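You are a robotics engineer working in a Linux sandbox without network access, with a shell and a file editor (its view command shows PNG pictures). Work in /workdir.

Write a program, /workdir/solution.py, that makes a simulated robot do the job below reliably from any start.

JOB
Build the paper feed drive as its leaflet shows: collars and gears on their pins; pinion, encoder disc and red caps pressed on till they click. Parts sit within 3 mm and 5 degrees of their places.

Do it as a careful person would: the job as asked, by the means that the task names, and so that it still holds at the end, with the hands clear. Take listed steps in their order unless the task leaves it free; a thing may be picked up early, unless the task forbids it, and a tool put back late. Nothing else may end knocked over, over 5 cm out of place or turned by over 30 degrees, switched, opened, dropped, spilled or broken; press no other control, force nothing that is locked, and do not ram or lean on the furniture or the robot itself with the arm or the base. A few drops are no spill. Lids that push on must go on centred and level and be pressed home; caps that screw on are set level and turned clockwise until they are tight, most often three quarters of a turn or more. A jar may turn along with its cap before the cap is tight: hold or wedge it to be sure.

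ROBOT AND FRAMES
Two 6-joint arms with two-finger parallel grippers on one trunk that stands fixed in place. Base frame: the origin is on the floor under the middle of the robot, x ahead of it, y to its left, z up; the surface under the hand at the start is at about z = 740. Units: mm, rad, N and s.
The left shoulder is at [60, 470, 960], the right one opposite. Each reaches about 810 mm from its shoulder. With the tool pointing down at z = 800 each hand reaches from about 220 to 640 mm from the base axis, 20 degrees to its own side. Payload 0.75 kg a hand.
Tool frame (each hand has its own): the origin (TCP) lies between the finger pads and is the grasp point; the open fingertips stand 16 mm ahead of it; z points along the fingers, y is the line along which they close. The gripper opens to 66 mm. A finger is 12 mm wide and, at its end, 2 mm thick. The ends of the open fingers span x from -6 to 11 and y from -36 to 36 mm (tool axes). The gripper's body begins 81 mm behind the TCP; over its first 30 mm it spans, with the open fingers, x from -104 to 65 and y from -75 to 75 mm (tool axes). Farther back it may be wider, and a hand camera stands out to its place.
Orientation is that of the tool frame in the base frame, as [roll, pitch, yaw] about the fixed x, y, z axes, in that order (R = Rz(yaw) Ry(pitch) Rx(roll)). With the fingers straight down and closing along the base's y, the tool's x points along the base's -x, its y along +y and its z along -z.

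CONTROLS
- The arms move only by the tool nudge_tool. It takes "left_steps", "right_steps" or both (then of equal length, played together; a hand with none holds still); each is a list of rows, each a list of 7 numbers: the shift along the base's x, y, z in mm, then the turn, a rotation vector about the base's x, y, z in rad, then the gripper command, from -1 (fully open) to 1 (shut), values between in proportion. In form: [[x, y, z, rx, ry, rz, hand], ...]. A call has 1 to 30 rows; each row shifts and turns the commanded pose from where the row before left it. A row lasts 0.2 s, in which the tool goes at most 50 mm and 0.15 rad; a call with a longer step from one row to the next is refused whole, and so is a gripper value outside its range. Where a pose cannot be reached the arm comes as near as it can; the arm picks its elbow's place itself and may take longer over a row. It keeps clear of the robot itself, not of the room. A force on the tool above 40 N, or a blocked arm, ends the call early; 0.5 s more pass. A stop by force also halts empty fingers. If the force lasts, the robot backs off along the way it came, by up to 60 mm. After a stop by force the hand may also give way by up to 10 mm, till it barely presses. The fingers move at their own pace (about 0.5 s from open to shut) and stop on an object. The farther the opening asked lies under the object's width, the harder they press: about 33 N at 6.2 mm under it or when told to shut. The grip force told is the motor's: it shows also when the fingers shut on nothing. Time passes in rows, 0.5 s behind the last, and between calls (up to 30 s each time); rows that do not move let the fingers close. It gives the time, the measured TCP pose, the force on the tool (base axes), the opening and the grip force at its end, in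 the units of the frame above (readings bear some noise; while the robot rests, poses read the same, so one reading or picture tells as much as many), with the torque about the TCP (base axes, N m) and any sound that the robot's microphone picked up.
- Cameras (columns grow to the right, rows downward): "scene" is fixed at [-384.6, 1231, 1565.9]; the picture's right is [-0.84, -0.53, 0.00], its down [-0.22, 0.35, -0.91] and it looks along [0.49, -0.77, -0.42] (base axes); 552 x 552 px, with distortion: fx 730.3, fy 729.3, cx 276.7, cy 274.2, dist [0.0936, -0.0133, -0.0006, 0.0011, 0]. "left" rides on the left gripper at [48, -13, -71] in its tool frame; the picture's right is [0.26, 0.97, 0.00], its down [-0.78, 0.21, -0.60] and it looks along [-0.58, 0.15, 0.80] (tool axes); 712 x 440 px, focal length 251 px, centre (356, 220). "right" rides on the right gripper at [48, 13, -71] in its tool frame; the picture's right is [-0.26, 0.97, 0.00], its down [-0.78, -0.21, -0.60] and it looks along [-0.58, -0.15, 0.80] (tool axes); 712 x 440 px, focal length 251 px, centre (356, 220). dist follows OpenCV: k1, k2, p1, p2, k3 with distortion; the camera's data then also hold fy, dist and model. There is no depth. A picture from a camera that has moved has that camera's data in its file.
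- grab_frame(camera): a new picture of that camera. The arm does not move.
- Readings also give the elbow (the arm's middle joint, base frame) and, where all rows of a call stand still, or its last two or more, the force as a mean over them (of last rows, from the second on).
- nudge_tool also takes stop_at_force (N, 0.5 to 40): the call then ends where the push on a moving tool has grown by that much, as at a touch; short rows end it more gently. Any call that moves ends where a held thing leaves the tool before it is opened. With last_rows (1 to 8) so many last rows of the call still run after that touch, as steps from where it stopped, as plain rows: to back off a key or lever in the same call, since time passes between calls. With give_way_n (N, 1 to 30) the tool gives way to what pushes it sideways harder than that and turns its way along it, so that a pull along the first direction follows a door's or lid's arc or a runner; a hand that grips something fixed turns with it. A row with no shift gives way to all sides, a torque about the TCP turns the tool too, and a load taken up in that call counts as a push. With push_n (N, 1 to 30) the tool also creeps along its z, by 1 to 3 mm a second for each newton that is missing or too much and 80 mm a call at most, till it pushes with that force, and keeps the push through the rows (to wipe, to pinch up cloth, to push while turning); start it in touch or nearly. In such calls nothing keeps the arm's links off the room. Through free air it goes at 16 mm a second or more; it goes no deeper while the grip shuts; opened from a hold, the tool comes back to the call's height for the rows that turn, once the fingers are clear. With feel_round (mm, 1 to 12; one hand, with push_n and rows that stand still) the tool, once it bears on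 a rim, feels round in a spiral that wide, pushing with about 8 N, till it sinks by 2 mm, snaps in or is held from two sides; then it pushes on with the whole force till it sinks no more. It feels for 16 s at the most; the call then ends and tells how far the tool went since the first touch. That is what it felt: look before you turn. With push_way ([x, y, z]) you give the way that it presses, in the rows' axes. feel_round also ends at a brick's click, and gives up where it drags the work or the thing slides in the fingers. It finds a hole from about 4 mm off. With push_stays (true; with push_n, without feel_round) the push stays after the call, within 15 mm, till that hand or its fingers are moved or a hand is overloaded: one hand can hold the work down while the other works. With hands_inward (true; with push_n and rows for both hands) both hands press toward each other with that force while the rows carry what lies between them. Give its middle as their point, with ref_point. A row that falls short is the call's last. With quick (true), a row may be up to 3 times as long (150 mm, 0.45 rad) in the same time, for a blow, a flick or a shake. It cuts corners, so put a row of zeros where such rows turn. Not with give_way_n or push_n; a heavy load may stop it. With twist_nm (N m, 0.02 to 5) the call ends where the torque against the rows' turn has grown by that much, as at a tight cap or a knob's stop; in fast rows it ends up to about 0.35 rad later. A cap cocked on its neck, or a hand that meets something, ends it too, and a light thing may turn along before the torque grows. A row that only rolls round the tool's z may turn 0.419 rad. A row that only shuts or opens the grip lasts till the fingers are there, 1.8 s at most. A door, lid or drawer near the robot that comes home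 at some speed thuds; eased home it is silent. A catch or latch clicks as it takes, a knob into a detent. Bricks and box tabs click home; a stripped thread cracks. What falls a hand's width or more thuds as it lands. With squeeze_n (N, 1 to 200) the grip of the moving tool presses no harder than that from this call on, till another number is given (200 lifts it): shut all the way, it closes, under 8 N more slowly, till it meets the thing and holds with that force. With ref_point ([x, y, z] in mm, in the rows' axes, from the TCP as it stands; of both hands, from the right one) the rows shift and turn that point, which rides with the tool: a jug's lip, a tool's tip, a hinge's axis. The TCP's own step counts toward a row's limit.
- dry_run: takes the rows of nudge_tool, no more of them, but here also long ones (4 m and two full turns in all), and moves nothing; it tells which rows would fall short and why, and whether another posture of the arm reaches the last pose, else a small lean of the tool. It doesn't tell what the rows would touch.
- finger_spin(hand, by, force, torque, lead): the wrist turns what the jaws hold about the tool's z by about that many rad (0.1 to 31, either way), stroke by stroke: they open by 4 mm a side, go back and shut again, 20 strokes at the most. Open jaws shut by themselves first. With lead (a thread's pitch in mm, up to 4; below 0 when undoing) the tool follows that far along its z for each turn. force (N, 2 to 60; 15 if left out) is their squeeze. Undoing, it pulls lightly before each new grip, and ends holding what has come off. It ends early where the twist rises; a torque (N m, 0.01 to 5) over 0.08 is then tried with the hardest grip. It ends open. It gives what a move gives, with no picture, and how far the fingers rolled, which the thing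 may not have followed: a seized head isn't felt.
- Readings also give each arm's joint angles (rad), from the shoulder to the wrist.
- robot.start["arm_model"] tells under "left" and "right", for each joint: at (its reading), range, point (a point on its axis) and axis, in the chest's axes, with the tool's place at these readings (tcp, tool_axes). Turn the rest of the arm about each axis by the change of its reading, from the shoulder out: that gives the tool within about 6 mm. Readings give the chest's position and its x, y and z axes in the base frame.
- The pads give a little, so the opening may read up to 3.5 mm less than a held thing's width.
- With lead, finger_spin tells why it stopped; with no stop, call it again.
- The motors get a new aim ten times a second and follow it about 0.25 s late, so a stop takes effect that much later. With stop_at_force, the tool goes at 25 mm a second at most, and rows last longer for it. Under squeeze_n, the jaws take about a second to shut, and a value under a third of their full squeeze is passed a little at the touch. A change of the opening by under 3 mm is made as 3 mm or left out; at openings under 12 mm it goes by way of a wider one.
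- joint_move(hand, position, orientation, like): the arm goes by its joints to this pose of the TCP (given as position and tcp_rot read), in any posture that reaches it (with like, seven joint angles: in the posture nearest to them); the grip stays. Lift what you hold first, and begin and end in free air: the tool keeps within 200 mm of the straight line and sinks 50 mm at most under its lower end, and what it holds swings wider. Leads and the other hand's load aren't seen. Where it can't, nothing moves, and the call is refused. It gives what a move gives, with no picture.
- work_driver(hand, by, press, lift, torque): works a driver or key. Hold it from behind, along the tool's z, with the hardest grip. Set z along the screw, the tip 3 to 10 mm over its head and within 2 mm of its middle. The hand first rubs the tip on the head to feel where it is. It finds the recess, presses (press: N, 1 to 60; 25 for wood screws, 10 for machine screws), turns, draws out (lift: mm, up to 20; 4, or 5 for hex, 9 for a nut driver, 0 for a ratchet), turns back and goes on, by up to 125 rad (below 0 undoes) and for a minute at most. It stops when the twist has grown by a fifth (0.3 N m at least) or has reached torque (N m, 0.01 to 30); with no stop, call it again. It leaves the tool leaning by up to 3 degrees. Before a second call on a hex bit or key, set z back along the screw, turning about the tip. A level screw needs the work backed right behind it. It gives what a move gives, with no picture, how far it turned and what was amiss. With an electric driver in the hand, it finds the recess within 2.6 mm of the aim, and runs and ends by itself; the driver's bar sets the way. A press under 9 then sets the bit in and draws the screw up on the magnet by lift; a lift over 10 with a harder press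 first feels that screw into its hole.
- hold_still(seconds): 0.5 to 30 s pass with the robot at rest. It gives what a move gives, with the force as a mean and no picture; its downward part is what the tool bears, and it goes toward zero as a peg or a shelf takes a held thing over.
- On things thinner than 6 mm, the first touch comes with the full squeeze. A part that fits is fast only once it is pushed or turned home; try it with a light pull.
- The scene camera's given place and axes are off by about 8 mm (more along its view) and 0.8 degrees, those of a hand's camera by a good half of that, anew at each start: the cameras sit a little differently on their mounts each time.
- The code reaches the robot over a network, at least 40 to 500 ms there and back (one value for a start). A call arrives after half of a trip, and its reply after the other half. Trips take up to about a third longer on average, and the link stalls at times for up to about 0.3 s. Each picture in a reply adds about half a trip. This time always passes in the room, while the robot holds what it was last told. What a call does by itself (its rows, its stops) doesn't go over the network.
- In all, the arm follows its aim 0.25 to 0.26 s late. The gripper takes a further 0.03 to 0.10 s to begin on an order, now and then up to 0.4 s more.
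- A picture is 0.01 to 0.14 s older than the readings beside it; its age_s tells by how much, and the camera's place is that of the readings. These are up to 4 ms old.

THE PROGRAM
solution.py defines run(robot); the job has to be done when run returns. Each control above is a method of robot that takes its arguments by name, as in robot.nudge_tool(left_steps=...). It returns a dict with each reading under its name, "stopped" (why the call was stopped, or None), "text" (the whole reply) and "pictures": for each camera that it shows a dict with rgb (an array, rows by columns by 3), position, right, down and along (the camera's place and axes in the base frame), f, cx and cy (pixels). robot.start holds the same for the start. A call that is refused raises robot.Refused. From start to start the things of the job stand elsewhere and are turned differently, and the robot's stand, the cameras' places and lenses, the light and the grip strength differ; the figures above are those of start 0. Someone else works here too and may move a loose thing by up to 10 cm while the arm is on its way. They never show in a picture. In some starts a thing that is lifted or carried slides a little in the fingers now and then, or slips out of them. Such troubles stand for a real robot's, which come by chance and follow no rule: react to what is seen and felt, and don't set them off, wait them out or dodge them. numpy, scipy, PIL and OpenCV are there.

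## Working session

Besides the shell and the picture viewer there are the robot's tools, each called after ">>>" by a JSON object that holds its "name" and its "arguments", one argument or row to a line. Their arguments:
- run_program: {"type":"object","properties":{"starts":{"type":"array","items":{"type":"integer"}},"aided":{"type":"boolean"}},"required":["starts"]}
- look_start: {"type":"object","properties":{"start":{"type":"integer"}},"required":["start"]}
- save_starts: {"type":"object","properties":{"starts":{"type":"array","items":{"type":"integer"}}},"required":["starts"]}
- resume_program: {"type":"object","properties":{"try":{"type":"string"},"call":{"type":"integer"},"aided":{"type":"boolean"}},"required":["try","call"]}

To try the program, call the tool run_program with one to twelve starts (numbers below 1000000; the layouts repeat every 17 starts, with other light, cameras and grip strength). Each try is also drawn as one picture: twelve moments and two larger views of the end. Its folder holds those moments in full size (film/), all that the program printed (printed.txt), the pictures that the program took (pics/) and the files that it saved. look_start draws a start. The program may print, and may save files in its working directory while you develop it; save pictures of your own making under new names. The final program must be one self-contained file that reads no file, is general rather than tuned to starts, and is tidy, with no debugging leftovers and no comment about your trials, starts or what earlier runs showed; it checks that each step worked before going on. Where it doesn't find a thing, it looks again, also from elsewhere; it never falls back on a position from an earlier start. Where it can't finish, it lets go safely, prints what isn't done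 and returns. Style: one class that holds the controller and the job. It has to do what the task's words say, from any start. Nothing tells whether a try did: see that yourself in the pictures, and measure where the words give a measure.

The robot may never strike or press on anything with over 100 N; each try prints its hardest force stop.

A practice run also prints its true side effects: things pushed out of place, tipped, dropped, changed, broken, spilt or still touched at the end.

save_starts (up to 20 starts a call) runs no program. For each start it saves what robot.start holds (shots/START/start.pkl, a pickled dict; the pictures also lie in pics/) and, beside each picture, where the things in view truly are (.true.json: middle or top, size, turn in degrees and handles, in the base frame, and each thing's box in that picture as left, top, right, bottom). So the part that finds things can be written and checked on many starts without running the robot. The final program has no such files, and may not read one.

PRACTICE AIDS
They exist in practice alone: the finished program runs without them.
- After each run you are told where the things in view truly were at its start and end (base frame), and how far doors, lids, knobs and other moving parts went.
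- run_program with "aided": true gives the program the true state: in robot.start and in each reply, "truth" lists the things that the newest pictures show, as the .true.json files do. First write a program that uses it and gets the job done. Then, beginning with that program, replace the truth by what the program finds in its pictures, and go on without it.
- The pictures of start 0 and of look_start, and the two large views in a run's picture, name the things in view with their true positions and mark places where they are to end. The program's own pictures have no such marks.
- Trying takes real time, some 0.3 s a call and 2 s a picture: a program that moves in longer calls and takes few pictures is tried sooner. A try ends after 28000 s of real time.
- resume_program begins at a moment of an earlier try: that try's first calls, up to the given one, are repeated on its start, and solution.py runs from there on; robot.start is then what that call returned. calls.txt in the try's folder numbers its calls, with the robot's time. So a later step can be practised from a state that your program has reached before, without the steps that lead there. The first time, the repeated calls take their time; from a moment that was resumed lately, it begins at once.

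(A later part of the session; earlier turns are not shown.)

```bash
cd /workdir && cat parts.py
```

```text
from core import *
from scipy.ndimage import gaussian_filter1d

# ---------------------------------------------------------------- the kit
# The board frame has its origin on the mat under the middle of the plate, x away from the robot.

MAT_LEVEL, TABLE_TOP, RIM_TOP, PLATE_TOP = 746.0, -6.0, 4.0, 9.7
PLATE_HALF, MAT, RIM_WIDTH = (54.2, 124.4), (-165.1, 79.8, -316.0, 297.0), 3.5
WORK_AREA, LEAFLET_AREA = (-178, 130, -430, 470), (MAT[1], 999, -170, 170)
PRINTER_TRAY = ((116, 281, 367), (130, 220, 420))  # the front and sides of its lip and of the sheet on it
TRAY_BOTTOM, TRAY_TOP = 23, 47
STAND_FRONT, STAND_TOP = 200.0, 835.0
PIN_RADIUS, BORE_RADIUS, MOTOR_RADIUS = 2.9, 3.27, 12.4
PINS = {"cream": (-7.24, 84.64, 44.5), "black": (5.52, 49.33, 35.5), "white": (-12.75, 17.72, 26.5),
        "motor": (0.07, -10.05, 26.5), "orange": (-11.14, -34.03, 26.5), "grey": (3.11, -58.74, 35.5),
        "green": (-9.36, -93.07, 44.5)}
# A part is a stack of tiers (radius, top, toothed); a bored one is open at both ends, the others only below.
# The fingertips take it at the height "grip"; "shade" is the brightness of a plain part beside the mat's.
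KINDS = {
    "cream gear": Record(tiers=[(28, 8, True), (9, 18, False)], grip=8.3, bored=True, colour="yellow"),
    "green gear": Record(tiers=[(24, 8, True), (9, 18, False)], grip=8.3, bored=True, colour="green"),
    "black gear": Record(tiers=[(26, 8, True), (9, 18, True)], grip=8.3, bored=True, colour="plain", shade=-0.5),
    "white gear": Record(tiers=[(22, 8, True), (10, 18, True)], grip=8.3, bored=True, colour="plain", shade=0.75),
    "grey gear": Record(tiers=[(20, 8, True), (12, 18, True)], grip=8.3, bored=True, colour="plain", shade=0.13),
    "orange gear": Record(tiers=[(18, 8, True), (8, 18, True)], grip=8.3, bored=True, colour="orange"),
    "motor pinion": Record(tiers=[(8, 18, True)], grip=7.0, bored=True, colour="purple"),
    "tall collar": Record(tiers=[(7.1, 18, False)], grip=7.0, bored=True, colour="yellow"),
    "short collar": Record(tiers=[(7.1, 9, False)], grip=3.0, bored=True, colour="yellow"),
    "retaining cap": Record(tiers=[(6.35, 12, False)], grip=4.2, bored=False, colour="red"),
    "encoder disc": Record(tiers=[(16.35, 2, False), (6.8, 14, False)], grip=5.0, bored=False, colour="plain",
                           shade=0.65),
}
HUES = {"green": (45, 110), "yellow": (135, 175), "orange": (171, 198), "red": (196, 235), "purple": (255, 322)}
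GEARS = tuple(kind for kind in KINDS if kind.endswith("gear"))
COLLARS = ("tall collar", "short collar")
FIRM_FITS = ("motor pinion", "encoder disc")
PRESS_FITS = FIRM_FITS + ("retaining cap",)
# The leaflet's steps: the part, its pin, and how high over the plate it sits.
LEAFLET = [("motor pinion", "motor", 0), ("orange gear", "orange", 0), ("white gear", "white", 0),
           ("short collar", "black", 0), ("short collar", "grey", 0),
           ("tall collar", "green", 0), ("tall collar", "cream", 0),
           ("grey gear", "grey", 9), ("black gear", "black", 9),
           ("green gear", "green", 18), ("cream gear", "cream", 18),
           ("retaining cap", "orange", 19), ("retaining cap", "white", 19), ("retaining cap", "black", 28),
           ("retaining cap", "grey", 28), ("retaining cap", "green", 37), ("retaining cap", "cream", 37),
           ("encoder disc", "motor", 18)]


def facing(outline, eye):
    """How far each sample's outward side is turned to the eye, from -1 to 1."""
    return (unit(eye - outline[:, :3]) * outline[:, 6:9]).sum(axis=1)


def cylinders_of(kind, place, shrink=0.0):
    """The tiers of a standing part as cylinders (x, y, radius, foot, top)."""
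    feet = [0] + [tier[1] for tier in KINDS[kind].tiers]
    return [(place[0], place[1], radius - shrink, place[2] + foot, place[2] + top - shrink)
            for (radius, top, _), foot in zip(KINDS[kind].tiers, feet)]


def height_of(kind):
    return KINDS[kind].tiers[-1][1]


def part_outline(kind, eye, place=np.zeros(3)):
    """The edges of a standing part as the eye sees them."""
    spec, edges = KINDS[kind], []
    for (x, y, radius, foot, top), (_, _, toothed) in zip(cylinders_of(kind, place), spec.tiers):
        for z, in_front in ((top, eye[2] > top), (foot, eye[2] < foot)):
            rim = circle([x, y, z], radius - 0.3 * toothed, int(16 + 2 * radius), ANY, toothed)
            turned = facing(rim, eye)
            edges.append(rim[turned < (0.03 if toothed else 2)] if in_front else rim[turned > 0.11])
        if top - foot > 4 and turned.max() > (0.85 if toothed else 0.2):
            edges.append(flanks((x, y, radius + 0.6 * toothed, foot, top), eye, 5))
    edges = np.vstack(edges)
    edges = edges[~hidden(edges[:, :3], eye, cylinders_of(kind, place + UP * 0.2, 0.5))]
    near, far = place + UP * height_of(kind), place
    if eye[2] < far[2]:
        near, far = far, near
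    elif eye[2] < near[2] or not spec.bored:
        return edges
    mouth = circle(far, BORE_RADIUS, 24)
    through = mouth[:, :3] + (eye - mouth[:, :3]) * (near[2] - far[2]) / (eye[2] - far[2])
    return np.vstack([edges, circle(near, BORE_RADIUS, 32),
                      mouth[np.linalg.norm(through - near, axis=1) < (BORE_RADIUS - 1) * spec.bored]])


def board_outline(eye, fitted, blockers=()):
    """The edges of mat, plate, pins and fitted parts as the eye sees them past some blocking cylinders."""
    (hx, hy), z, (x0, x1, y0, y1), edges = PLATE_HALF, PLATE_TOP, MAT, []
    for s in (-1, 1):
        for a, b in ((22 - hy, -16), (16, hy - 22)):
            edges.append(line([s * hx, a, z], [s * hx, b, z], [s, 0, 0], 30, BLUER))
        for a, b in ((22 - hx, -14), (14, hx - 22)):
            edges.append(line([a, s * hy, z], [b, s * hy, z], [0, s, 0], 8, BLUER))
    plate = np.vstack(edges)
    rim = np.vstack([line([x, y0, 0], [x, y1, 0], [s, 0, 0], 100, BLUER) for x, s in ((x0, 1), (x1, -1))]
                    + [line([x0, y, 0], [x1, y, 0], [0, s, 0], 50, BLUER) for y, s in ((y0, 1), (y1, -1))])
    rim[facing(rim, eye) < 0, 2] = RIM_TOP
    edges = [plate[facing(plate, eye) < 0], rim, circle([*PINS["motor"][:2], z], MOTOR_RADIUS, 30, BRIGHTER)]
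    solids = list(blockers)
    for x, y, height in PINS.values():
        top, foot = circle([x, y, z + height - 0.7], PIN_RADIUS, 14), circle([x, y, z], PIN_RADIUS, 14)
        edges += [flanks((x, y, PIN_RADIUS, z + 1, z + height - 1.5), eye, 10), top[facing(top, eye) < 0.25],
                  foot[facing(foot, eye) > 0.15]]
        solids.append((x, y, PIN_RADIUS - 0.2, z, z + height - 0.9))
    for part in fitted:
        edges.append(part_outline(part.kind, eye, part.pose[:3, 3]))
        solids += cylinders_of(part.kind, part.pose[:3, 3], 0.3)
    edges = np.vstack(edges)
    return edges[~hidden(edges[:, :3], eye, solids)]


def within(points, x0, x1, y0, y1, margin=0.0):
    x, y = points[..., 0], points[..., 1]
    return (x > x0 - margin) & (x < x1 + margin) & (y > y0 - margin) & (y < y1 + margin)


def on_plate(points, margin=0.0):
    return within(points, -PLATE_HALF[0], PLATE_HALF[0], -PLATE_HALF[1], PLATE_HALF[1], margin)


def border(x0, x1, y0, y1, z):
    corners = np.array([(x0, y0, z), (x1, y0, z), (x1, y1, z), (x0, y1, z)])
    sides = zip(corners, np.roll(corners, 1, 0))
    return np.vstack([np.linspace(a, b, int(np.linalg.norm(b - a) / 3)) for a, b in sides])


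def ground_grid(x0, x1, y0, y1, spacing, z=0.0):
    x, y = np.meshgrid(np.arange(x0, x1 + 1e-6, spacing), np.arange(y0, y1 + 1e-6, spacing), indexing="ij")
    return np.stack([x, y, np.full(x.shape, z)], axis=-1)


def wall(x, y0, y1, foot, top, spacing, slope=0.0):
    """Points on a face that is turned to the robot and may lean away from it."""
    points = ground_grid(foot, top, y0, y1, spacing)[..., ::-1].reshape(-1, 3)
    points[:, 0] = x + slope * points[:, 2]
    return points


@lru_cache(maxsize=1)
def furniture():
    """Points on all that is fixed: rim, plate, pins, and behind them the leaflet and the printer's tray."""
    (hx, hy), (x0, x1, y0, y1), w = PLATE_HALF, MAT, RIM_WIDTH
    things = [border(*MAT, RIM_TOP), border(x0 - w, x1 + w, y0 - w, y1 + w, RIM_TOP),
              border(-hx - 6, hx + 6, -hy - 6, hy + 6, PLATE_TOP), wall(x1 + 8, -165, 165, 0, 230, 15, 0.2)]
    things += [circle([x, y, PLATE_TOP + z], PIN_RADIUS, 8)[:, :3]
               for x, y, height in PINS.values() for z in np.arange(height + 1, 0, -7)]
    for front, y0, y1 in PRINTER_TRAY:
        things += [wall(front, y0, y1, TRAY_BOTTOM, TRAY_TOP, 4),
                   ground_grid(front, 260, y0, y1, 14, TRAY_TOP).reshape(-1, 3)]
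    return np.vstack(things)


def find_mat(view, camera):
    """The rough pose of the board in the base frame: where a blue mat with a grey plate fits the picture best."""
    spacing, (x0, x1, y0, y1) = 4.0, MAT
    ground = ground_grid(STAND_FRONT, 900, -800, 800, spacing, MAT_LEVEL)
    seen = carry(inv(camera), ground)
    uv = pixels(view, seen)
    shade = tone(read(cv2.GaussianBlur(view.rgb, (0, 0), 2), uv))
    valid = in_sight(view, uv) & (seen[..., 2] > 50)
    bright = valid & (shade[..., 0] >= np.median(shade[valid][:, 0]))
    blue = np.clip((shade[..., 1] - np.percentile(shade[bright][:, 1], 30) - 0.25) / 0.1, -1, 1)
    evidence = (blue * valid * np.where(blue < 0, 0.5, 1)).astype(np.float32)
    patch, best = ground_grid(-240, 240, -400, 400, spacing), (0.0, None)
    for yaw in np.arange(-0.36, 0.37, 0.03):
        points = patch @ about(2, yaw)
        template = 2.0 * (within(points, *MAT) & ~on_plate(points)) - within(points, x0 + 20, x1, y0, y1, 30)
        score = cv2.filter2D(evidence, -1, template.astype(np.float32), borderType=cv2.BORDER_CONSTANT)
        if score.max() > best[0]:
            best = score.max(), frame(about(2, yaw), ground[np.unravel_index(score.argmax(), score.shape)])
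    return best[1]


# ---------------------------------------------------------------- finding parts

def floor_at(point):
    return PLATE_TOP if on_plate(point) else 0.0 if within(point, *MAT) else TABLE_TOP


def middle_of(part):
    return carry(part.pose, UP * height_of(part.kind) / 2)


def upright(part):
    return part.pose[2, 2] > 0.95


@lru_cache(maxsize=None)
def skins(kind, margin=0.0):
    """For each tier of a part, points on rings round it."""
    return [np.vstack([circle(UP * z, radius + margin, 24)[:, :3] for z in np.linspace(foot - margin, top + margin, 3)])
            for _, _, radius, foot, top in cylinders_of(kind, np.zeros(3))]


def cover(view, solids):
    """The pixels that convex solids, each given by its points in the board frame, take up in the picture."""
    mask = np.zeros_like(view.free)
    for solid in solids:
        points = carry(view.pose, solid)
        if points[:, 2].max() > 20:
            points[:, 2] = np.maximum(points[:, 2], 20)
            cv2.fillConvexPoly(mask, cv2.convexHull(np.rint(pixels(view, points) * 8).astype(np.int32)), 1, 8, 3)
    return mask > 0


def silhouette(view, part, margin=0.0):
    return cover(view, [carry(part.pose, skin) for skin in skins(part.kind, margin)])


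def ground_under(view, uv, z):
    """Where the rays through these pixels meet a level of the board frame."""
    camera = inv(view.pose)
    rays = np.concatenate([(uv - view.centre) / view.f, np.ones(uv.shape[:-1] + (1,))], axis=-1) @ camera[:3, :3].T
    return camera[:3, 3] + rays * (z - camera[2, 3]) / np.minimum(rays[..., 2:], -0.05)


def sort_colours(view, white):
    """Notes, for each colour of the kit, the pixels that have it and the pixels where it would stand out."""
    shade = tone(view.soft) - white
    depth, hue = np.hypot(shade[..., 1], shade[..., 2]), np.degrees(np.arctan2(shade[..., 2], shade[..., 1])) % 360
    (hx, hy), (x0, x1, y0, y1), free = PLATE_HALF, MAT, view.free > 0
    ground = ground_under(view, np.moveaxis(np.indices(free.shape)[::-1], 0, -1), 0.0)
    fixed = [box((-hx - 8, hx + 8), (-hy - 8, hy + 8), (0, PLATE_TOP))]
    fixed += [box((x - 4, x + 4), (y - 4, y + 4), (0, PLATE_TOP + height + 1)) for x, y, height in PINS.values()]
    view.shade = shade[..., 0]
    on_mat = free & within(ground, *MAT, -3) & ~cover(view, fixed)
    view.colours = {name: ((depth > 0.17) & (hue > low) & (hue < high), free) for name, (low, high) in HUES.items()}
    glare = (view.soft[..., :2].min(axis=-1) > GLARE) & ~view.colours["yellow"][0]
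    view.colours["yellow"] = (view.colours["yellow"][0] | glare, free & (on_mat | ~glare))
    view.colours["plain"] = (depth < 0.18, on_mat)


def mat_tone(view):
    """The colour of the mat in this picture, or None if too little of it shows."""
    points = ground_grid(*MAT, 6).reshape(-1, 3)
    points = carry(view.pose, points[~on_plate(points, 10)])
    uv = pixels(view, points)
    uv = uv[in_sight(view, uv) & (points[:, 2] > 30)]
    if len(uv) < 100:
        return None
    shade = tone(read(view.soft, uv))
    return np.median(shade[shade[:, 1] > np.percentile(shade[:, 1], 85) - 0.15], axis=0)


def match(view, part, blocked=False):
    """How much of a part's place is in sight, how much of that and of the space round it has its colour."""
    has, tells = view.colours[KINDS[part.kind].colour]
    tells, whole = tells & ~np.asarray(blocked), silhouette(view, part)
    inside, around = whole & tells, silhouette(view, part, 3.5) & ~silhouette(view, part, 1.2) & tells
    points = carry(view.pose @ part.pose, np.vstack(skins(part.kind)))
    framed = (points[:, 2] > 30) & (np.abs(pixels(view, points) - view.centre) < view.centre).all(axis=1)
    shade = 0.0
    if hasattr(KINDS[part.kind], "shade") and inside.any() and around.any():
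        shade = np.percentile(view.shade[inside], 70) - np.percentile(view.shade[around], 70) - KINDS[part.kind].shade
    return Record(seen=framed.mean() * inside.sum() / (whole.sum() + 1), fill=(inside & has).sum() / (inside.sum() + 1),
                  spill=(around & has).sum() / (around.sum() + 1), off_shade=np.clip(abs(shade) - 0.25, 0, 0.6))


def teeth_show(view, kind, place, solids=()):
    """The share of the shading round a standing gear's disc that ripples with the pitch of its teeth."""
    radius, top, _ = KINDS[kind].tiers[0]
    rim = circle(place + UP * (top - 2.5), radius + 0.2, 12 * radius)[:, :3]
    uv = pixels(view, carry(view.pose, rim))
    shade = tone(read(view.soft, uv))[:, 0]
    ripple = shade - gaussian_filter1d(shade, 4, mode="wrap")
    wave = gaussian_filter1d(ripple * np.exp(2j * np.pi * np.arange(len(rim)) / 6), 9, mode="wrap")
    share = 2 * np.abs(wave) ** 2 / (gaussian_filter1d(ripple ** 2, 9, mode="wrap") + 0.008 ** 2)
    covered = hidden(rim, inv(view.pose)[:3, 3], [*solids, *cylinders_of(kind, place, -1)[1:]])
    share = share[in_sight(view, uv) & ~covered]
    return share.mean() if len(share) > 60 else 0.0


def fit_part(view, kind, pose, reach=3.0):
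    """Fits a part that rests near this pose to the picture; it may shift, and turn if it lies on its side."""
    pivot, axes = UP * height_of(kind) / 2, np.kron(np.eye(2), pose[:3, :3])
    swivel = 1e-3 if abs(pose[2, 2]) > 0.95 else 0.3
    doubt = axes.T @ np.diag(np.array([reach, reach, 0.2, 1e-3, 1e-3, swivel]) ** 2) @ axes
    span, readings = view.f * 2.5 * reach / carry(view.pose @ pose, pivot)[2], []
    for search in (0, int(np.clip(span, 6, 25))):
        fit = align(view, lambda eye: part_outline(kind, eye), view.pose @ pose, pivot, doubt, search)
        part = Record(kind=kind, pose=inv(view.pose) @ fit.pose, sure=False)
        if readings and np.abs(part.pose - readings[0].pose).max() < 0.3:
            break
        part.match = match(view, part)
        support = max(fit.support, teeth_show(view, kind, part.pose[:3, 3])) if kind in GEARS else fit.support
        part.score = (support + part.match.fill - 1.5 * part.match.spill - 0.4 * part.match.off_shade) / 2
        readings.append(part)
    return max(readings, key=lambda part: part.score)


def resting_poses(kind, ground):
    """The ways in which a part may rest with its middle on a ray; ground(z) is the ray's point at a level."""
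    radius, half = KINDS[kind].tiers[0][0], height_of(kind) / 2
    floor = floor_at(ground(half))
    if len(KINDS[kind].tiers) > 1:
        return [frame(None, ground(floor + 6) - UP * 6)]
    lying = [about(2, yaw) @ about(1, np.pi / 2) for yaw in np.arange(4) * np.pi / 4]
    return [frame(None, ground(floor + half) - UP * half)] + [
        frame(axes, ground(floor + radius - 0.3) - axes[:, 2] * half) for axes in lying]


def fit_lying(view, part):
    """The best fit of a part on its side, in the place where it seems to stand."""
    uv = pixels(view, carry(view.pose, middle_of(part)))
    poses = resting_poses(part.kind, lambda z: ground_under(view, uv, z))[1:]
    return max((fit_part(view, part.kind, pose) for pose in poses), key=lambda fit: fit.score, default=part)


def collar_by_side(view, part):
    """Which collar stands there, or None: their tops are alike, so only a view of the side tells."""
    top, floor = carry(part.pose, UP * height_of(part.kind)), part.pose[2, 3]
    uv, (has, tells) = pixels(view, carry(view.pose, top)), view.colours["yellow"]
    tall, short = (Record(kind=kind, pose=frame(None, [*ground_under(view, uv, floor + height_of(kind))[:2], floor]))
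                   for kind in COLLARS)
    foot = has[silhouette(view, tall, -0.7) & ~silhouette(view, short, 0.7) & tells]
    if len(foot) >= 12 and foot.mean() > 0.3:
        return tall.kind
    if len(foot) >= 12 and foot.mean() < 0.04 and unit(inv(view.pose)[:3, 3] - top)[2] < 0.88:
        return short.kind
    return None


def readings_of(view, kind, centre, area):
    """The ways in which a part of this kind could make a patch of this centre and area in the picture."""
    for pose in resting_poses(kind, lambda z: ground_under(view, centre, z)):
        if 0.45 < area / (silhouette(view, Record(kind=kind, pose=pose)).sum() + 1) < 1.6:
            part = fit_part(view, kind, pose)
            told = collar_by_side(view, part) if kind in COLLARS and upright(part) else kind
            part.score += 0.03 * upright(part) - 0.2 * (told not in (kind, None))
            part.sure = told == kind and part.match.seen > 0.88
            yield part


def new_parts(view, explained, kinds):
    """The parts that show in the picture outside the explained pixels; "sure" unless another reading fits as well."""
    eye, found = inv(view.pose)[:3, 3], []
    for colour, (has, tells) in view.colours.items():
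        blobs = cv2.morphologyEx((has & tells & ~explained).astype(np.uint8), cv2.MORPH_OPEN, np.ones((3, 3), np.uint8))
        _, _, boxes, centres = cv2.connectedComponentsWithStats(blobs)
        for area, centre in zip(boxes[1:, 4], centres[1:]):
            spot = ground_under(view, centre, 6.0)
            if area < 40 or unit(eye - spot)[2] < 0.6 or not within(spot, *WORK_AREA) or within(spot, *LEAFLET_AREA):
                continue
            fits = [part for kind in kinds if KINDS[kind].colour == colour
                    for part in readings_of(view, kind, centre, area)]
            best = max(fits, key=lambda part: part.score, default=None)
            if best is not None and best.score > 0.66 and best.match.seen > 0.7:
                rival = max((p.score for p in fits if (p.kind, upright(p)) != (best.kind, upright(best))), default=0)
                best.sure &= best.score > max(0.72, rival + 0.07)
                found.append(best)
    return found


def fit_held(view, load, mount, opening, doubt):
    """Fits a part that sits between the fingers to the picture."""
    def shape(eye):
        edges = part_outline(load.kind, eye)
        return edges[~behind_fingers(carry(load.pose, edges[:, :3]), mount[:3, 3], opening)]
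    whole = Record(**{**vars(view), "free": np.ones_like(view.free)})
    pivot = UP * (KINDS[load.kind].grip + 4)
    return align(whole, shape, inv(mount) @ load.pose, pivot, [*doubt, 1e-4], search=10, noise=1.5)


def gear_height(view, kind, seat, heights, solids):
    """At which of these heights over its seat the teeth of a gear's disc show, or None."""
    shares = np.array([teeth_show(view, kind, seat + UP * height, solids) for height in heights])
    return np.average(heights, weights=np.maximum(shares - 0.8 * shares.max(), 0)) if shares.max() > 0.35 else None


def height_on_pin(view, part, pin, others):
    """How high over its seat a part shows on its pin, or None if it does not show there."""
    seat = part.pose[:3, 3]
    pin_top = PLATE_TOP + PINS[pin][2]
    solids = [solid for other in others for solid in cylinders_of(other.kind, other.pose[:3, 3], 0.3)]
    if part.kind in GEARS:
        return gear_height(view, part.kind, seat, np.arange(-6, pin_top - seat[2] + 3), solids)
    if KINDS[part.kind].bored:
        solids.append((*seat[:2], PIN_RADIUS + 0.5, seat[2] + height_of(part.kind) - 1, pin_top))

    def shape(eye):
        edges = part_outline(part.kind, eye)
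        return edges[~hidden(edges[:, :3] + seat, eye + seat, solids)]
    for height in np.arange(0, pin_top - seat[2], 7):
        expected = view.pose @ frame(None, seat + UP * height)
        fit = align(view, shape, expected, np.zeros(3), [.3, .3, 4, .003, .003, 1e-4], search=10)
        seen = Record(kind=part.kind, pose=inv(view.pose) @ fit.pose)
        if KINDS[part.kind].colour == "plain":
            shows = fit.support > 0.42
        else:
            shows = fit.support > (0.42 if height else 0.3) and match(view, seen).fill > 0.5
        if shows and fit.count > 25 and seen.pose[2, 3] > seat[2] - 5.5:
            return seen.pose[2, 3] - seat[2]
    return None
```

```bash
cd /workdir && ls runs/035_start52014/pics | head -80; cat tmp/v.py; cat tmp/pv.py; cat exp.py; cat tmp/s10.py
```

```text
000_left.json
000_left.png
000_right.json
000_right.png
000_scene.json
000_scene.png
009_right.json
009_right.png
010_right.json
010_right.png
013_right.json
013_right.png
015_right.json
015_right.png
018_right.json
018_right.png
020_right.json
020_right.png
023_right.json
023_right.png
027_left.json
027_left.png
028_left.json
028_left.png
031_left.json
031_left.png
033_left.json
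033_left.png
036_left.json
036_left.png
038_left.json
038_left.png
043_left.json
043_left.png
046_left.json
046_left.png
053_left.json
053_left.png
058_right.json
058_right.png
060_right.json
060_right.png
065_right.json
065_right.png
070_right.json
070_right.png
083_right.json
083_right.png
087_right.json
087_right.png
103_right.json
103_right.png
107_right.json
107_right.png
112_right.json
112_right.png
114_right.json
114_right.png
116_right.json
116_right.png
118_right.json
118_right.png
121_right.json
121_right.png
123_right.json
123_right.png
125_right.json
125_right.png
127_right.json
127_right.png
130_right.json
130_right.png
132_right.json
132_right.png
135_right.json
135_right.png
138_right.json
138_right.png
140_right.json
140_right.png
import sys; sys.path.insert(0,'/workdir')
from parts import *
from dbg import *
import glob
def load(f):
    out=[]
    for d in pickle.load(open(f,'rb')):
        rgb=d['rgb'].astype(np.float32); v=Record(**d); v.rgb=rgb; v.soft=cv2.GaussianBlur(rgb,(0,0),0.6); out.append(v)
    return out
TR=pickle.load(open('/workdir/tmp/truth.pkl','rb'))
def truth_parts(v,start):
    o=TR[start%17][0]
    return [(t['name'],np.r_[np.array(t['centre'][:2])-o[:2],t['foot_top_z'][0]-746],t['tilt']) for t in (v.truth or []) if t['name'] in KINDS]
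def silhouette_old(v,kind,pose,shape=None):
    m=np.zeros(v.free.shape,np.uint8)
    for x,y,r,a,b in cylinders_of(kind,np.zeros(3)):
        P=np.vstack([circle([0,0,z],r,32)[:,:3] for z in (a,b)]); C=carry(v.pose@pose,P)
        if C[:,2].min()<20: return m
        cv2.fillConvexPoly(m,cv2.convexHull(np.rint(pixels(v,C)*8).astype(np.int32)),1,8,3)
    return m
def mat_colour(v):
    g=ground_grid(*MAT,6).reshape(-1,3); g=g[~on_plate(g,10)]; C=carry(v.pose,g); uv=pixels(v,C); k=in_sight(v,uv)&(C[:,2]>30)
    return np.median(read(v.soft,uv[k][None])[0],0) if k.sum()>30 else None
def loadpk(d):
    out={}
    with open(d+'/views.pk','rb') as f:
        while True:
            try: x=pickle.load(f)
            except EOFError: break
            out[x['n']]=x
    return out
def mk(x):
    from parts import sort_colours
    v=Record(**x); v.rgb=cv2.imdecode(x['png'],1).astype(np.float32); v.soft=cv2.GaussianBlur(v.rgb,(0,0),0.6); v.free=np.ones(v.rgb.shape[:2],np.uint8); mask_fingers(v,x['mount'],x['opening']); return v
def crop(im,c,r,sc):
    c=np.rint(np.asarray(c)*sc).astype(int); r=int(r*sc); im=cv2.copyMakeBorder(im,r,r,r,r,0); return im[c[1]:c[1]+2*r,c[0]:c[0]+2*r].copy()
import sys; sys.path.insert(0,'/workdir/tmp')
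from v import *
def tile(d,n,c,r=40,sc=4,g=0.7):
    v=mk(loadpk('runs/'+d)[n] if isinstance(d,str) else d[n]); v.free[:]=1; im=canvas(v,sc,g); t=crop(im,pixels(v,carry(v.pose,np.array(c,float))).clip(0,[711,439]),r,sc); cv2.putText(t,str(n),(4,14),0,.5,(0,255,255)); return t
if __name__=='__main__':
    A=loadpk('runs/019_start82'); B=loadpk('runs/017_start1')
    ims=[tile(A,n,[70.2,317.7,1.7]) for n in (15,16,17,18)]+[tile(A,n,[-137.7,96.5,8]) for n in (21,22,26,28)]+[tile(A,31,[0,-10,20]),tile(B,13,[-149,203.6,14]),tile(B,14,[-149,203.6,14]),tile(B,17,[0,-10,20])]
    grid(ims,4,'tmp/a.png')
import sys,os; sys.path.insert(0,'/workdir')
from main import *
import main
import pickle,time,traceback
np.set_printoptions(precision=2,suppress=True,linewidth=170)
USUAL=('position','tcp_rot','force','moment','grip_width','grip_force','joint angles','elbow','mean force')
LASTFIT=[None]; _align=align
def align(*a,**k):
    LASTFIT[0]=_align(*a,**k); return LASTFIT[0]
class Spy:
    def __init__(s,robot,job): s.r=robot; s.job=job; s.start=robot.start; s.Refused=robot.Refused; s.calls=0
    def nudge_tool(s,**k):
        s.calls+=1; r=s.r.nudge_tool(**k)
        t=[l for l in r['text'].split('\n') if l and not l.startswith(('chest','truth','time','head pan','stops so','left joints allow','right joints allow')+tuple(h+'_'+u for h in SIDE for u in USUAL))]
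        if t: s.job.say('   | EVENT',t)
        return r
    def grab_frame(s,**k):
        s.calls+=1; return s.r.grab_frame(**k)
class Exp(Job):
    n=0; time=0; RESUME=None
    def say(s,*a):
        if a[0]=='TROUBLE' and isinstance(a[1],Exception) and type(a[1]) is not RuntimeError: a+=(traceback.format_exc(),)
        s.f.write(" ".join(map(str,a))+"\n"); s.f.flush()
    def __init__(s,robot):
        s.f=open('out.txt','w'); main.print=lambda *a:(s.say('TROUBLE',*a),print(f't={s.time:.0f}',*a)); super().__init__(Spy(robot,s))
        if s.RESUME: s.restore(*s.RESUME)
    def start_arm(s,hand): return Record() if s.RESUME else super().start_arm(hand)
    def picture(s,arm):
        r=s.robot.grab_frame(camera=arm.hand); v=make_view(r['pictures'][arm.hand]); mask_fingers(v,arm.mount,arm.opening); v.truth=r.get('truth'); s.n+=1; v.n=s.n; return v
    def locate(s,arm,v,start=None):
        t0=s.tool(arm); good=super().locate(arm,v,start); v.fit=LASTFIT[0]; v.step=step_of(s.tool(arm)@inv(t0),t0[:3,3]); s.say(f'   look#{v.n}',arm.hand[0],v.fit.count,round(v.fit.support,2),v.step[:3],np.degrees(v.step[3:]))
        d=dict(n=v.n,png=cv2.imencode('.png',v.rgb.astype(np.uint8))[1],f=v.f,centre=v.centre,pose=v.pose,truth=v.truth,hand=arm.hand,board=s.board(arm),mount=arm.mount,opening=arm.opening,q=inverse(arm.hand,arm.read),fitpose=v.fit.pose,
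             white=arm.white,load=arm.load and (arm.load.kind,arm.load.pose),fitted=[(p.kind,p.pose) for p in s.fitted],loose=[(p.kind,p.pose,p.sure) for p in s.loose])
        with open('views.pk','ab') as f: pickle.dump(d,f)
        return good
    def learn(s,arm,goal,change,way,rows):
        m=forward(arm.hand,goal)[1]@(goal-inverse(arm.hand,arm.read)); super().learn(arm,goal,change,way,rows); s.say('      miss' if np.linalg.norm(m[:3])<6 else '      BIGMISS',arm.hand[0],rows,m[:3],m[3:]*1000)
    def note(s,arm,r):
        super().note(arm,r); arm.force=np.array(r[arm.hand+'_force']); s.time=r['time']
    def move(s,arm,pose,pace=38.,free=True):
        super().move(arm,pose,pace,free)
        if not free: s.say('      moved',(s.tool(arm)-pose)[:3,3],'F',arm.force,'load',s.load_at(arm) if arm.load else '')
    def push(s,arm,pose,force,sway=0.):
        r=super().push(arm,pose,force,sway); s.say('      pushed',force,(s.tool(arm)-pose)[:3,3],'F',arm.force,round(arm.opening,1),'load',s.load_at(arm) if arm.load else '',s.clicked); return r
    def scan(s,arm,v):
        old=list(s.loose); super().scan(arm,v)
        for p in old:
            if p.sure and not any(p is q for q in s.loose): s.say('    GONE',p.kind,middle_of(p))
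        for p in s.loose:
            if not any(p is q for q in old): s.say('    new',p.kind,middle_of(p),'up' if upright(p) else f'LYING {p.pose[:3,2]}',p.sure,round(p.score,2))
    def advance(s,failures):
        with open('state.pk','ab') as f: pickle.dump((s.robot.calls,s.time,{k:v for k,v in vars(s).items() if k in ('arms','fitted','last_seen','sought','n','fallen','released')},[Record(kind=p.kind,pose=p.pose,sure=p.sure) for p in s.loose]),f)
        s.say('ADVANCE call',s.robot.calls); super().advance(failures)
    def plan(s,kind,seat):
        p=super().plan(kind,seat)
        s.say(f'PLAN t={s.time:.0f}',kind,seat,p.arm.hand,round(p.cost,2),middle_of(p.part),'lean',round(np.arccos(-p.pose[2,2]),2),s.joints(p.arm,p.pose),p.spot,round(p.pitch,2),getattr(p,'pitch_after','')); return p
    def fit_load(s,arm,L,v,doubt=HELD):
        old=L.pose; h=UP*(KINDS[L.kind].grip+4); f=super().fit_load(arm,L,v,doubt); d=step_of(inv(old)@L.pose,h)
        s.say('    SLID' if abs(d[2])>1 or abs(d[4])>.03 else '    held',round(arm.opening,1),round(f,2),d[:3],np.degrees(d[3:5]),'at',carry(L.pose,UP*KINDS[L.kind].grip)); return f
    def inspect(s,arm,part,pin,like):
        r=super().inspect(arm,part,pin,like); s.say('    SEATED',part.kind,r and round(r,1),s.clicked); return r
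    def thread(s,arm,pin,seat):
        s.say('  thread',pin); super().thread(arm,pin,seat); s.say('  threaded',inverse(arm.hand,arm.read))
    def doubt_part(s,part,why):
        s.say('    opening',s.busy.opening); super().doubt_part(part,why)
    def press_on_top(s,*a):
        s.say('  TOPPRESS'); super().press_on_top(*a)
    def restore(s,folder,call):
        with open(f'/workdir/runs/{folder}/state.pk','rb') as f:
            while True:
                c,t,d,loose=pickle.load(f)
                if c==call: break
        vars(s).update(d); s.loose=loose; s.robot.calls=call; s.busy=min(s.arms,key=lambda a:a.away)
        for a in s.arms: s.note(a,s.robot.start) if a.hand+'_force' in s.robot.start else None
def run(robot,Kind=None):
    s=(Kind or Exp)(robot)
    try: s.build()
    except Exception: s.say(traceback.format_exc()); print('CRASH',sys.exc_info()[1])
    s.say('END',s.time,len(s.fitted)); print('END',s.time,len(s.fitted))
import sys; sys.path.insert(0,'/workdir/tmp')
from v import *
R=pickle.load(open('tmp/s2.pkl','rb')); out=[]; cache={}
for d,n,kind,t,res,f in R:
    if d not in cache: cache={d:loadpk(d)}
    x=cache[d][n]; v=mk(x); sort_colours(v,x['white']); i=len(x['fitted'])-t; _,pin,lv=LEAFLET[i]; place=np.array([*PINS[pin][:2],PLATE_TOP+lv])
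    h=height_on_pin(v,Record(kind=kind,pose=frame(None,place)),pin,[Record(kind=k,pose=p) for k,p in x['fitted'][:i]])
    out.append((kind,t,h))
for k in KINDS:
    for t in (1,0):
        a=[r[2] for r in out if r[0]==k and r[1]==t]; b=[h for h in a if h is not None]
        print(k,t,len(a),'None',len(a)-len(b),np.percentile(b,[0,50,100]) if b else '')
```

```bash
cd /workdir && cat tmp/m.py | head -30; P=runs/035_start52014/pics; python3 tmp/m.py tmp/a.png 2 1 $P/083_right.png $P/087_right.png $P/103_right.png $P/107_right.png $P/112_right.png $P/114_right.png
```

```text
import sys,cv2,numpy as np
# usage: m.py out cols scale files...   (file may have :x0,y0,x1,y1 crop, :r to rotate)
out,cols,sc=sys.argv[1],int(sys.argv[2]),float(sys.argv[3])
ims=[]
for f in sys.argv[4:]:
    p=f.split(':'); im=cv2.imread(p[0])
    for o in p[1:]:
        if o=='r': im=im[::-1,::-1]
        elif o[0]=='g': im=(255*(im/255.)**float(o[1:])).astype(np.uint8)
        else:
            x0,y0,x1,y1=map(int,o.split(',')); im=im[y0:y1,x0:x1]
    im=cv2.resize(np.ascontiguousarray(im),None,fx=sc,fy=sc,interpolation=cv2.INTER_CUBIC if sc>=1 else cv2.INTER_AREA)
    cv2.putText(im,p[0].split('/')[-1][:-4],(3,14),0,0.5,(0,255,255),1)
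    ims.append(im)
H=max(i.shape[0] for i in ims);W=max(i.shape[1] for i in ims)
ims=[cv2.copyMakeBorder(i,0,H-i.shape[0],0,W-i.shape[1],0) for i in ims]
while len(ims)%cols: ims.append(ims[0]*0)
cv2.imwrite(out,np.vstack([np.hstack(ims[i:i+cols]) for i in range(0,len(ims),cols)]))
```

View /workdir/tmp/a.png

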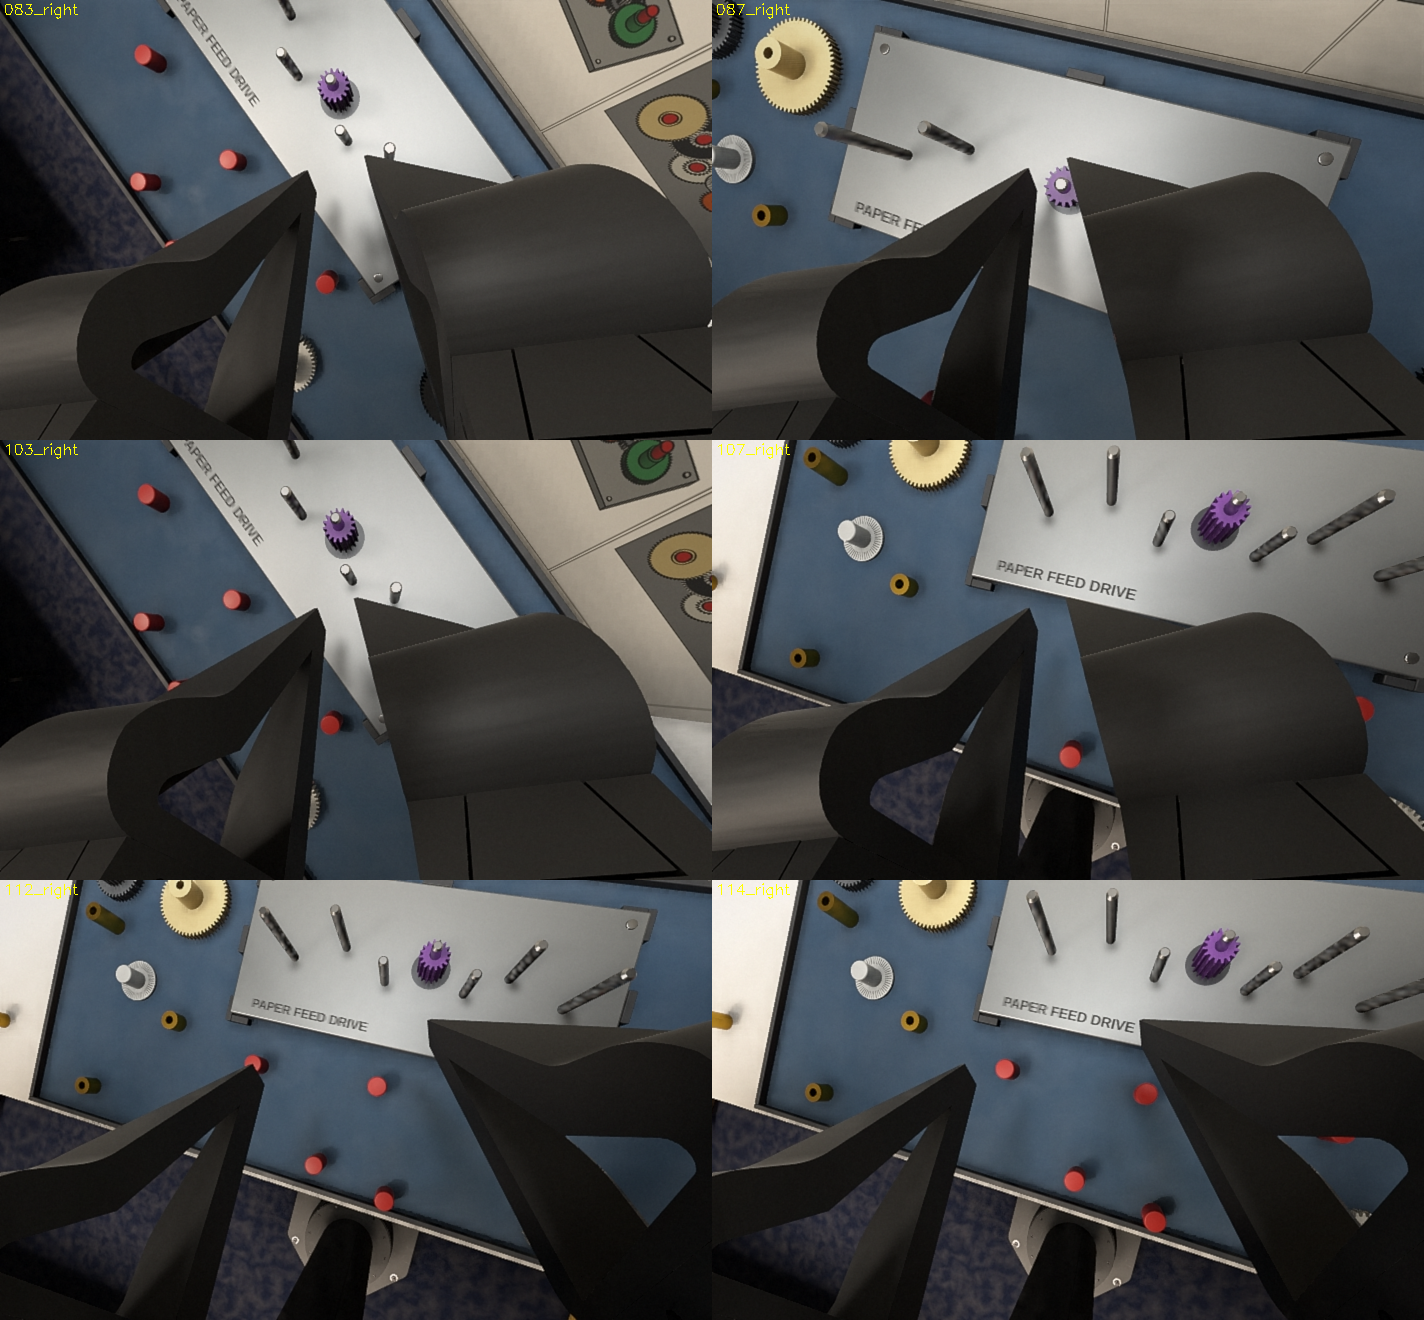

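```bash
cd /workdir && cat core.py | sed -n 1,260p; cat runs/035_start52014/pics/103_right.json | head -c 1200
```

```text
from functools import lru_cache
from types import SimpleNamespace as Record

import cv2
import numpy as np
from scipy.spatial import ConvexHull
from scipy.spatial.transform import Rotation

UP = np.array([0.0, 0.0, 1.0])
SIDE = {"left": 1, "right": -1}
GLARE = 243


# ---------------------------------------------------------------- geometry

def unit(v):
    return v / np.maximum(np.linalg.norm(v, axis=-1, keepdims=True), 1e-9)


def turn(vector):
    return Rotation.from_rotvec(vector).as_matrix()


def turn_vector(matrix):
    return Rotation.from_matrix(matrix).as_rotvec()


def frame(axes=None, origin=(0, 0, 0)):
    T = np.eye(4)
    if axes is not None:
        T[:3, :3] = axes
    T[:3, 3] = origin
    return T


def inv(T):
    return frame(T[:3, :3].T, -T[:3, :3].T @ T[:3, 3])


def carry(T, points):
    """Points given in the frame T, in the frame that T is given in."""
    return np.asarray(points) @ T[:3, :3].T + T[:3, 3]


def shifted(step, pivot):
    """The motion that turns by step[3:] about the pivot and then shifts by step[:3]."""
    R = turn(step[3:])
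    return frame(R, pivot - R @ pivot + step[:3])


def step_of(T, pivot):
    """A motion as a shift of the pivot and a rotation vector."""
    return np.r_[carry(T, pivot) - pivot, turn_vector(T[:3, :3])]


# ---------------------------------------------------------------- outlines
# An outline is an array with one row for each sample: the point, the tangent, the way out of the body,
# the change of colour that is expected on the way out (zeros: any change), and whether the edge is toothed.

ANY, BRIGHTER, BLUER = (0, 0, 0), (1, 0, 0), (0, 1, 0)


def samples(points, tangents, outward, change, toothed=False):
    columns = [np.broadcast_to(np.asarray(a, float), points.shape) for a in (points, tangents, outward, change)]
    return np.hstack(columns + [np.full((len(points), 1), float(toothed))])


def line(start, end, outward, count, change=ANY):
    start, end = np.asarray(start, float), np.asarray(end, float)
    along = (np.arange(count)[:, None] + 0.5) / count
    return samples(start + along * (end - start), unit(end - start), outward, change)


def circle(centre, radius, count, change=ANY, toothed=False):
    angle = np.arange(count) * 2 * np.pi / count
    out = np.c_[np.cos(angle), np.sin(angle), 0 * angle]
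    return samples(np.asarray(centre) + radius * out, np.cross(UP, out), out, change, toothed)


def flanks(cylinder, eye, count, change=ANY):
    """The two straight edges of an upright cylinder (x, y, radius, foot, top) as the eye sees it."""
    x, y, radius, foot, top = cylinder
    distance = np.hypot(eye[0] - x, eye[1] - y)
    spread = np.arccos(min(radius / max(distance, 1e-6), 1.0))
    edges = []
    for angle in np.arctan2(eye[1] - y, eye[0] - x) + np.array([-spread, spread]):
        out = np.array([np.cos(angle), np.sin(angle), 0.0])
        edges.append(line([x, y, foot] + radius * out, [x, y, top] + radius * out, out, count, change))
    return np.vstack(edges)


def hidden(points, eye, cylinders):
    """Which of the points lie behind upright cylinders (x, y, radius, foot, top)."""
    if not len(cylinders):
        return np.zeros(len(points), bool)
    x, y, radius, foot, top = np.asarray(cylinders, float).T
    ray = (eye - points)[:, None, :]
    dx, dy = points[:, :1] - x, points[:, 1:2] - y
    flat = ray[..., 0] ** 2 + ray[..., 1] ** 2 + 1e-9
    nearest = -(dx * ray[..., 0] + dy * ray[..., 1]) / flat
    inside = nearest ** 2 - (dx ** 2 + dy ** 2 - radius ** 2) / flat
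    half = np.sqrt(np.maximum(inside, 0))
    ends = (np.array([foot, top])[:, None] - points[:, 2:]) / (ray[..., 2] + 1e-9)
    enter = np.maximum(np.maximum(nearest - half, ends.min(axis=0)), 0)
    leave = np.minimum(nearest + half, ends.max(axis=0))
    return ((inside > 0) & (leave > enter + 1e-4)).any(axis=1)


# ---------------------------------------------------------------- pictures

def make_view(picture):
    """A picture with its lens, the pixels that the fingers leave free, and later the board's pose before it."""
    rgb = picture["rgb"].astype(np.float32)
    return Record(rgb=rgb, soft=cv2.GaussianBlur(rgb, (0, 0), 0.6), f=picture["f"],
                  centre=np.array([picture["cx"], picture["cy"]]) - 0.5,
                  free=np.ones(rgb.shape[:2], np.uint8), pose=None)


def pixels(view, points):
    """Where points, given in the camera's frame, fall in the picture."""
    return view.f * points[..., :2] / np.maximum(points[..., 2:], 1.0) + view.centre


def read(image, uv):
    uv = np.asarray(uv, np.float32)
    flat = uv.reshape(-1, uv.shape[-2], 2)
    values = cv2.remap(image, flat[..., 0], flat[..., 1], cv2.INTER_LINEAR, borderMode=cv2.BORDER_REPLICATE)
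    return values.reshape(uv.shape[:-1] + image.shape[2:])


def in_sight(view, uv, border=3):
    size = np.array(view.free.shape[::-1])
    cell = np.clip(np.rint(uv).astype(int), 0, size - 1)
    return ((uv > border) & (uv < size - 1 - border)).all(axis=-1) & (view.free[cell[..., 1], cell[..., 0]] > 0)


def tone(rgb):
    """Brightness, blueness and greenness, on scales that do not depend on the exposure."""
    r, g, b = np.moveaxis(np.log(rgb + 12.0), -1, 0)
    return np.stack([(r + g + b) / 3, b - r, g - (r + b) / 2], axis=-1)


def edge_profiles(view, outline, pose, pivot, reach):
    """Scans the picture across each sample of an outline that has this pose in the camera's frame."""
    points = carry(pose, outline[:, :3])
    uv = pixels(view, points)
    tangent = pixels(view, points + 0.1 * outline[:, 3:6] @ pose[:3, :3].T) - uv
    keep = in_sight(view, uv) & (points[:, 2] > 20) & (np.linalg.norm(tangent, axis=1) * points[:, 2] > 2.5)
    if keep.sum() < 4:
        return None
    outline, points, uv, tangent = outline[keep], points[keep], uv[keep], tangent[keep]
    normal = unit(tangent)[:, ::-1] * [1, -1]
    out = pixels(view, points + 0.1 * outline[:, 6:9] @ pose[:3, :3].T) - uv
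    normal *= np.where((out * normal).sum(axis=1) < 0, -1, 1)[:, None]
    slope = np.c_[normal, -(normal * points[:, :2]).sum(axis=1) / points[:, 2]] * view.f / points[:, 2:]
    slope = slope @ pose[:3, :3]
    offsets = np.arange(-reach - 1.5, reach + 1.51, 0.5)
    scan = uv[:, None] + offsets[:, None] * normal[:, None]
    toothed = outline[:, 12] > 0
    tangent = np.where(toothed[:, None], 10.5 * tangent, 1.2 * unit(tangent))
    colour = sum(read(view.soft, scan + k * tangent[:, None]) for k in (-1, 0, 1)) / 3
    if toothed.any():
        across = 7.5 * out[toothed, None]
        colour[toothed] = sum(read(view.soft, scan[toothed] + k * tangent[toothed, None] + j * across)
                              for k in (-1, 0, 1) for j in (-1, 0, 1)) / 9
    steepness = np.linalg.norm(colour[:, 4:-2] - colour[:, 2:-4], axis=2)
    shade = tone(colour)
    change = (shade[:, 6:] - shade[:, :-6]) * [1, 1.5, 1.5]
    wanted = outline[:, None, 9:12]
    contrast = np.where(wanted.any(axis=2), np.maximum((change * wanted).sum(axis=2), 0),
                        np.linalg.norm(change, axis=2))
    faint = np.where(toothed, 0.08, 0.15)[:, None]
    strength = contrast ** 2 / (contrast ** 2 + faint ** 2) * in_sight(view, scan[:, 3:-3], 0)
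    burnt = (colour[:, np.abs(offsets) < 2.1, :2] > GLARE).all(axis=(1, 2))
    return Record(offsets=offsets[3:-3], steepness=steepness, strength=strength, uv=uv, normal=normal, burnt=burnt,
                  slope=np.c_[slope, np.cross(outline[:, :3] - pivot, slope)])


def nearest_edges(scan, reach):
    """The offset in pixels and the weight of the likeliest edge on each scan line."""
    s, rows = scan.steepness, np.arange(len(scan.uv))
    peak = (s[:, 1:-1] >= s[:, :-2]) & (s[:, 1:-1] > s[:, 2:])
    merit = peak * scan.strength[:, 1:-1] * np.sqrt(s[:, 1:-1]) * np.exp(-(scan.offsets[1:-1] / reach) ** 2)
    best = merit.argmax(axis=1) + 1
    before, at, after = s[rows, best - 1], s[rows, best], s[rows, best + 1]
    fraction = np.clip((after - before) / np.maximum(2 * (2 * at - before - after), 1e-6), -0.5, 0.5)
    return scan.offsets[best] + 0.5 * fraction, scan.strength[rows, best] * (merit.max(axis=1) > 0)


def search_step(scan, doubt, random):
    """The step, within the given covariance, that lays most samples on edges; by sampling ever closer."""
    mean, root, firmness = np.zeros(6), np.linalg.cholesky(doubt), np.linalg.inv(doubt)
    rows = np.arange(len(scan.uv))
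    for blur in (6.0, 4.0, 3.0, 2.0, 1.5, 1.0):
        strength = cv2.GaussianBlur(scan.strength.astype(np.float32), (0, 1), blur)
        steps = mean + random.standard_normal((1500, 6)) @ root.T
        cell = np.rint((steps @ scan.slope.T - scan.offsets[0]) * 2).astype(int)
        score = strength[rows, np.clip(cell, 0, len(scan.offsets) - 1)].mean(axis=1)
        score -= 0.002 * ((steps @ firmness) * steps).sum(axis=1)
        best = steps[np.argsort(-score)[:40]]
        mean = best[:10].mean(axis=0)
        root = np.linalg.cholesky(np.cov(best.T) * 1.3 + 0.001 * doubt)
    return best[0]


def align(view, shape, pose, pivot, doubt, search=0, start=None, noise=1.0):
    """Fits a rigid shape to the picture's edges.

    shape(eye) gives its outline; pose is where it is expected in the camera's frame, and doubt the
    covariance of its shift and turn from there, in its own axes and about the pivot.
    """
    if np.ndim(doubt) == 1:
        doubt = np.diag(np.square(doubt))
    pivot, firmness = np.asarray(pivot, float), np.linalg.inv(doubt)
    fit = Record(pose=pose if start is None else start, support=0.0, count=0, information=np.zeros((6, 6)))
    if search:
        scan = edge_profiles(view, shape(inv(fit.pose)[:3, 3]), fit.pose, pivot, search)
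        if scan is not None:
            fit.pose = fit.pose @ shifted(search_step(scan, doubt, np.random.default_rng(0)), pivot)
    for reach in (4.0, 3.0, 2.0, 2.0):
        scan = edge_profiles(view, shape(inv(fit.pose)[:3, 3]), fit.pose, pivot, reach + 1)
        if scan is None:
            return Record(pose=pose, support=0.0, count=0, information=np.zeros((6, 6)))
        offset, strength = nearest_edges(scan, reach)
        moved, step = step_of(inv(pose) @ fit.pose, pivot), np.zeros(6)
        for scale in np.linspace(reach, reach / 4, 5):
            weight = strength / (1 + ((offset - scan.slope @ step) / scale) ** 2) ** 2 / noise ** 2
            fit.information = scan.slope.T @ (weight[:, None] * scan.slope)
            step = np.linalg.solve(fit.information + firmness, scan.slope.T @ (weight * offset) - firmness @ moved)
        fit.pose = fit.pose @ shifted(step, pivot)
        agreeing = strength * (np.abs(offset - scan.slope @ step) < 1.0)
        fit.support, fit.count = agreeing.sum() / (len(offset) - 0.7 * scan.burnt.sum()), len(offset)
    return fit


# ---------------------------------------------------------------- the hand

def camera_mount(hand):
    """The nominal place of a hand's camera in its tool frame."""
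    side = SIDE[hand]
    along = unit(np.array([-0.5765, 0.1525 * side, 0.8027]))
    right = np.array([0.2563 * side, 0.9666, 0.0])
    right = unit(right - along * (right @ along))
    return frame(np.c_[right, np.cross(along, right), along], [48, -13 * side, -71.5])


def finger_outline(opening):
    """The edges of the fingers that the hand's own camera sees."""
    edges = []
    for side in (-1, 1):
        mirror, half = np.array([1, side, 1]), np.array([0, opening / 2, 0])
        for start, end, out, count in (((9.0, 0, 12.9), (1.0, 0, 12.9), (0, -1, 0), 10),
                                       ((-0.5, 0.2, 10.8), (-20.2, 5.65, -43.7), (0, -1, 0), 26),
                                       ((10.1, 3.4, 11.2), (17.3, 17.6, -23.0), (1, 0, 0.3), 21)):
            edges.append(line((start + half) * mirror, (end + half) * mirror, out * mirror, count, BRIGHTER))
    return np.vstack(edges)


FINGER_HULLS = (
    [(9.8, 0, 13), (0.2, 0, 13), (9.8, 2.7, 13), (0.2, 2.7, 13), (20.5, 24, -38), (24.6, 3.5, -45.5),
{"position": [559.7, -92.3, 920.9], "right": [0.8136, -0.5692, -0.1188], "down": [-0.5645, -0.8222, 0.0734], "along": [-0.1395, 0.0073, -0.9902], "f": 250.8, "cx": 356.0, "cy": 220.0, "age_s": 0.018}
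```

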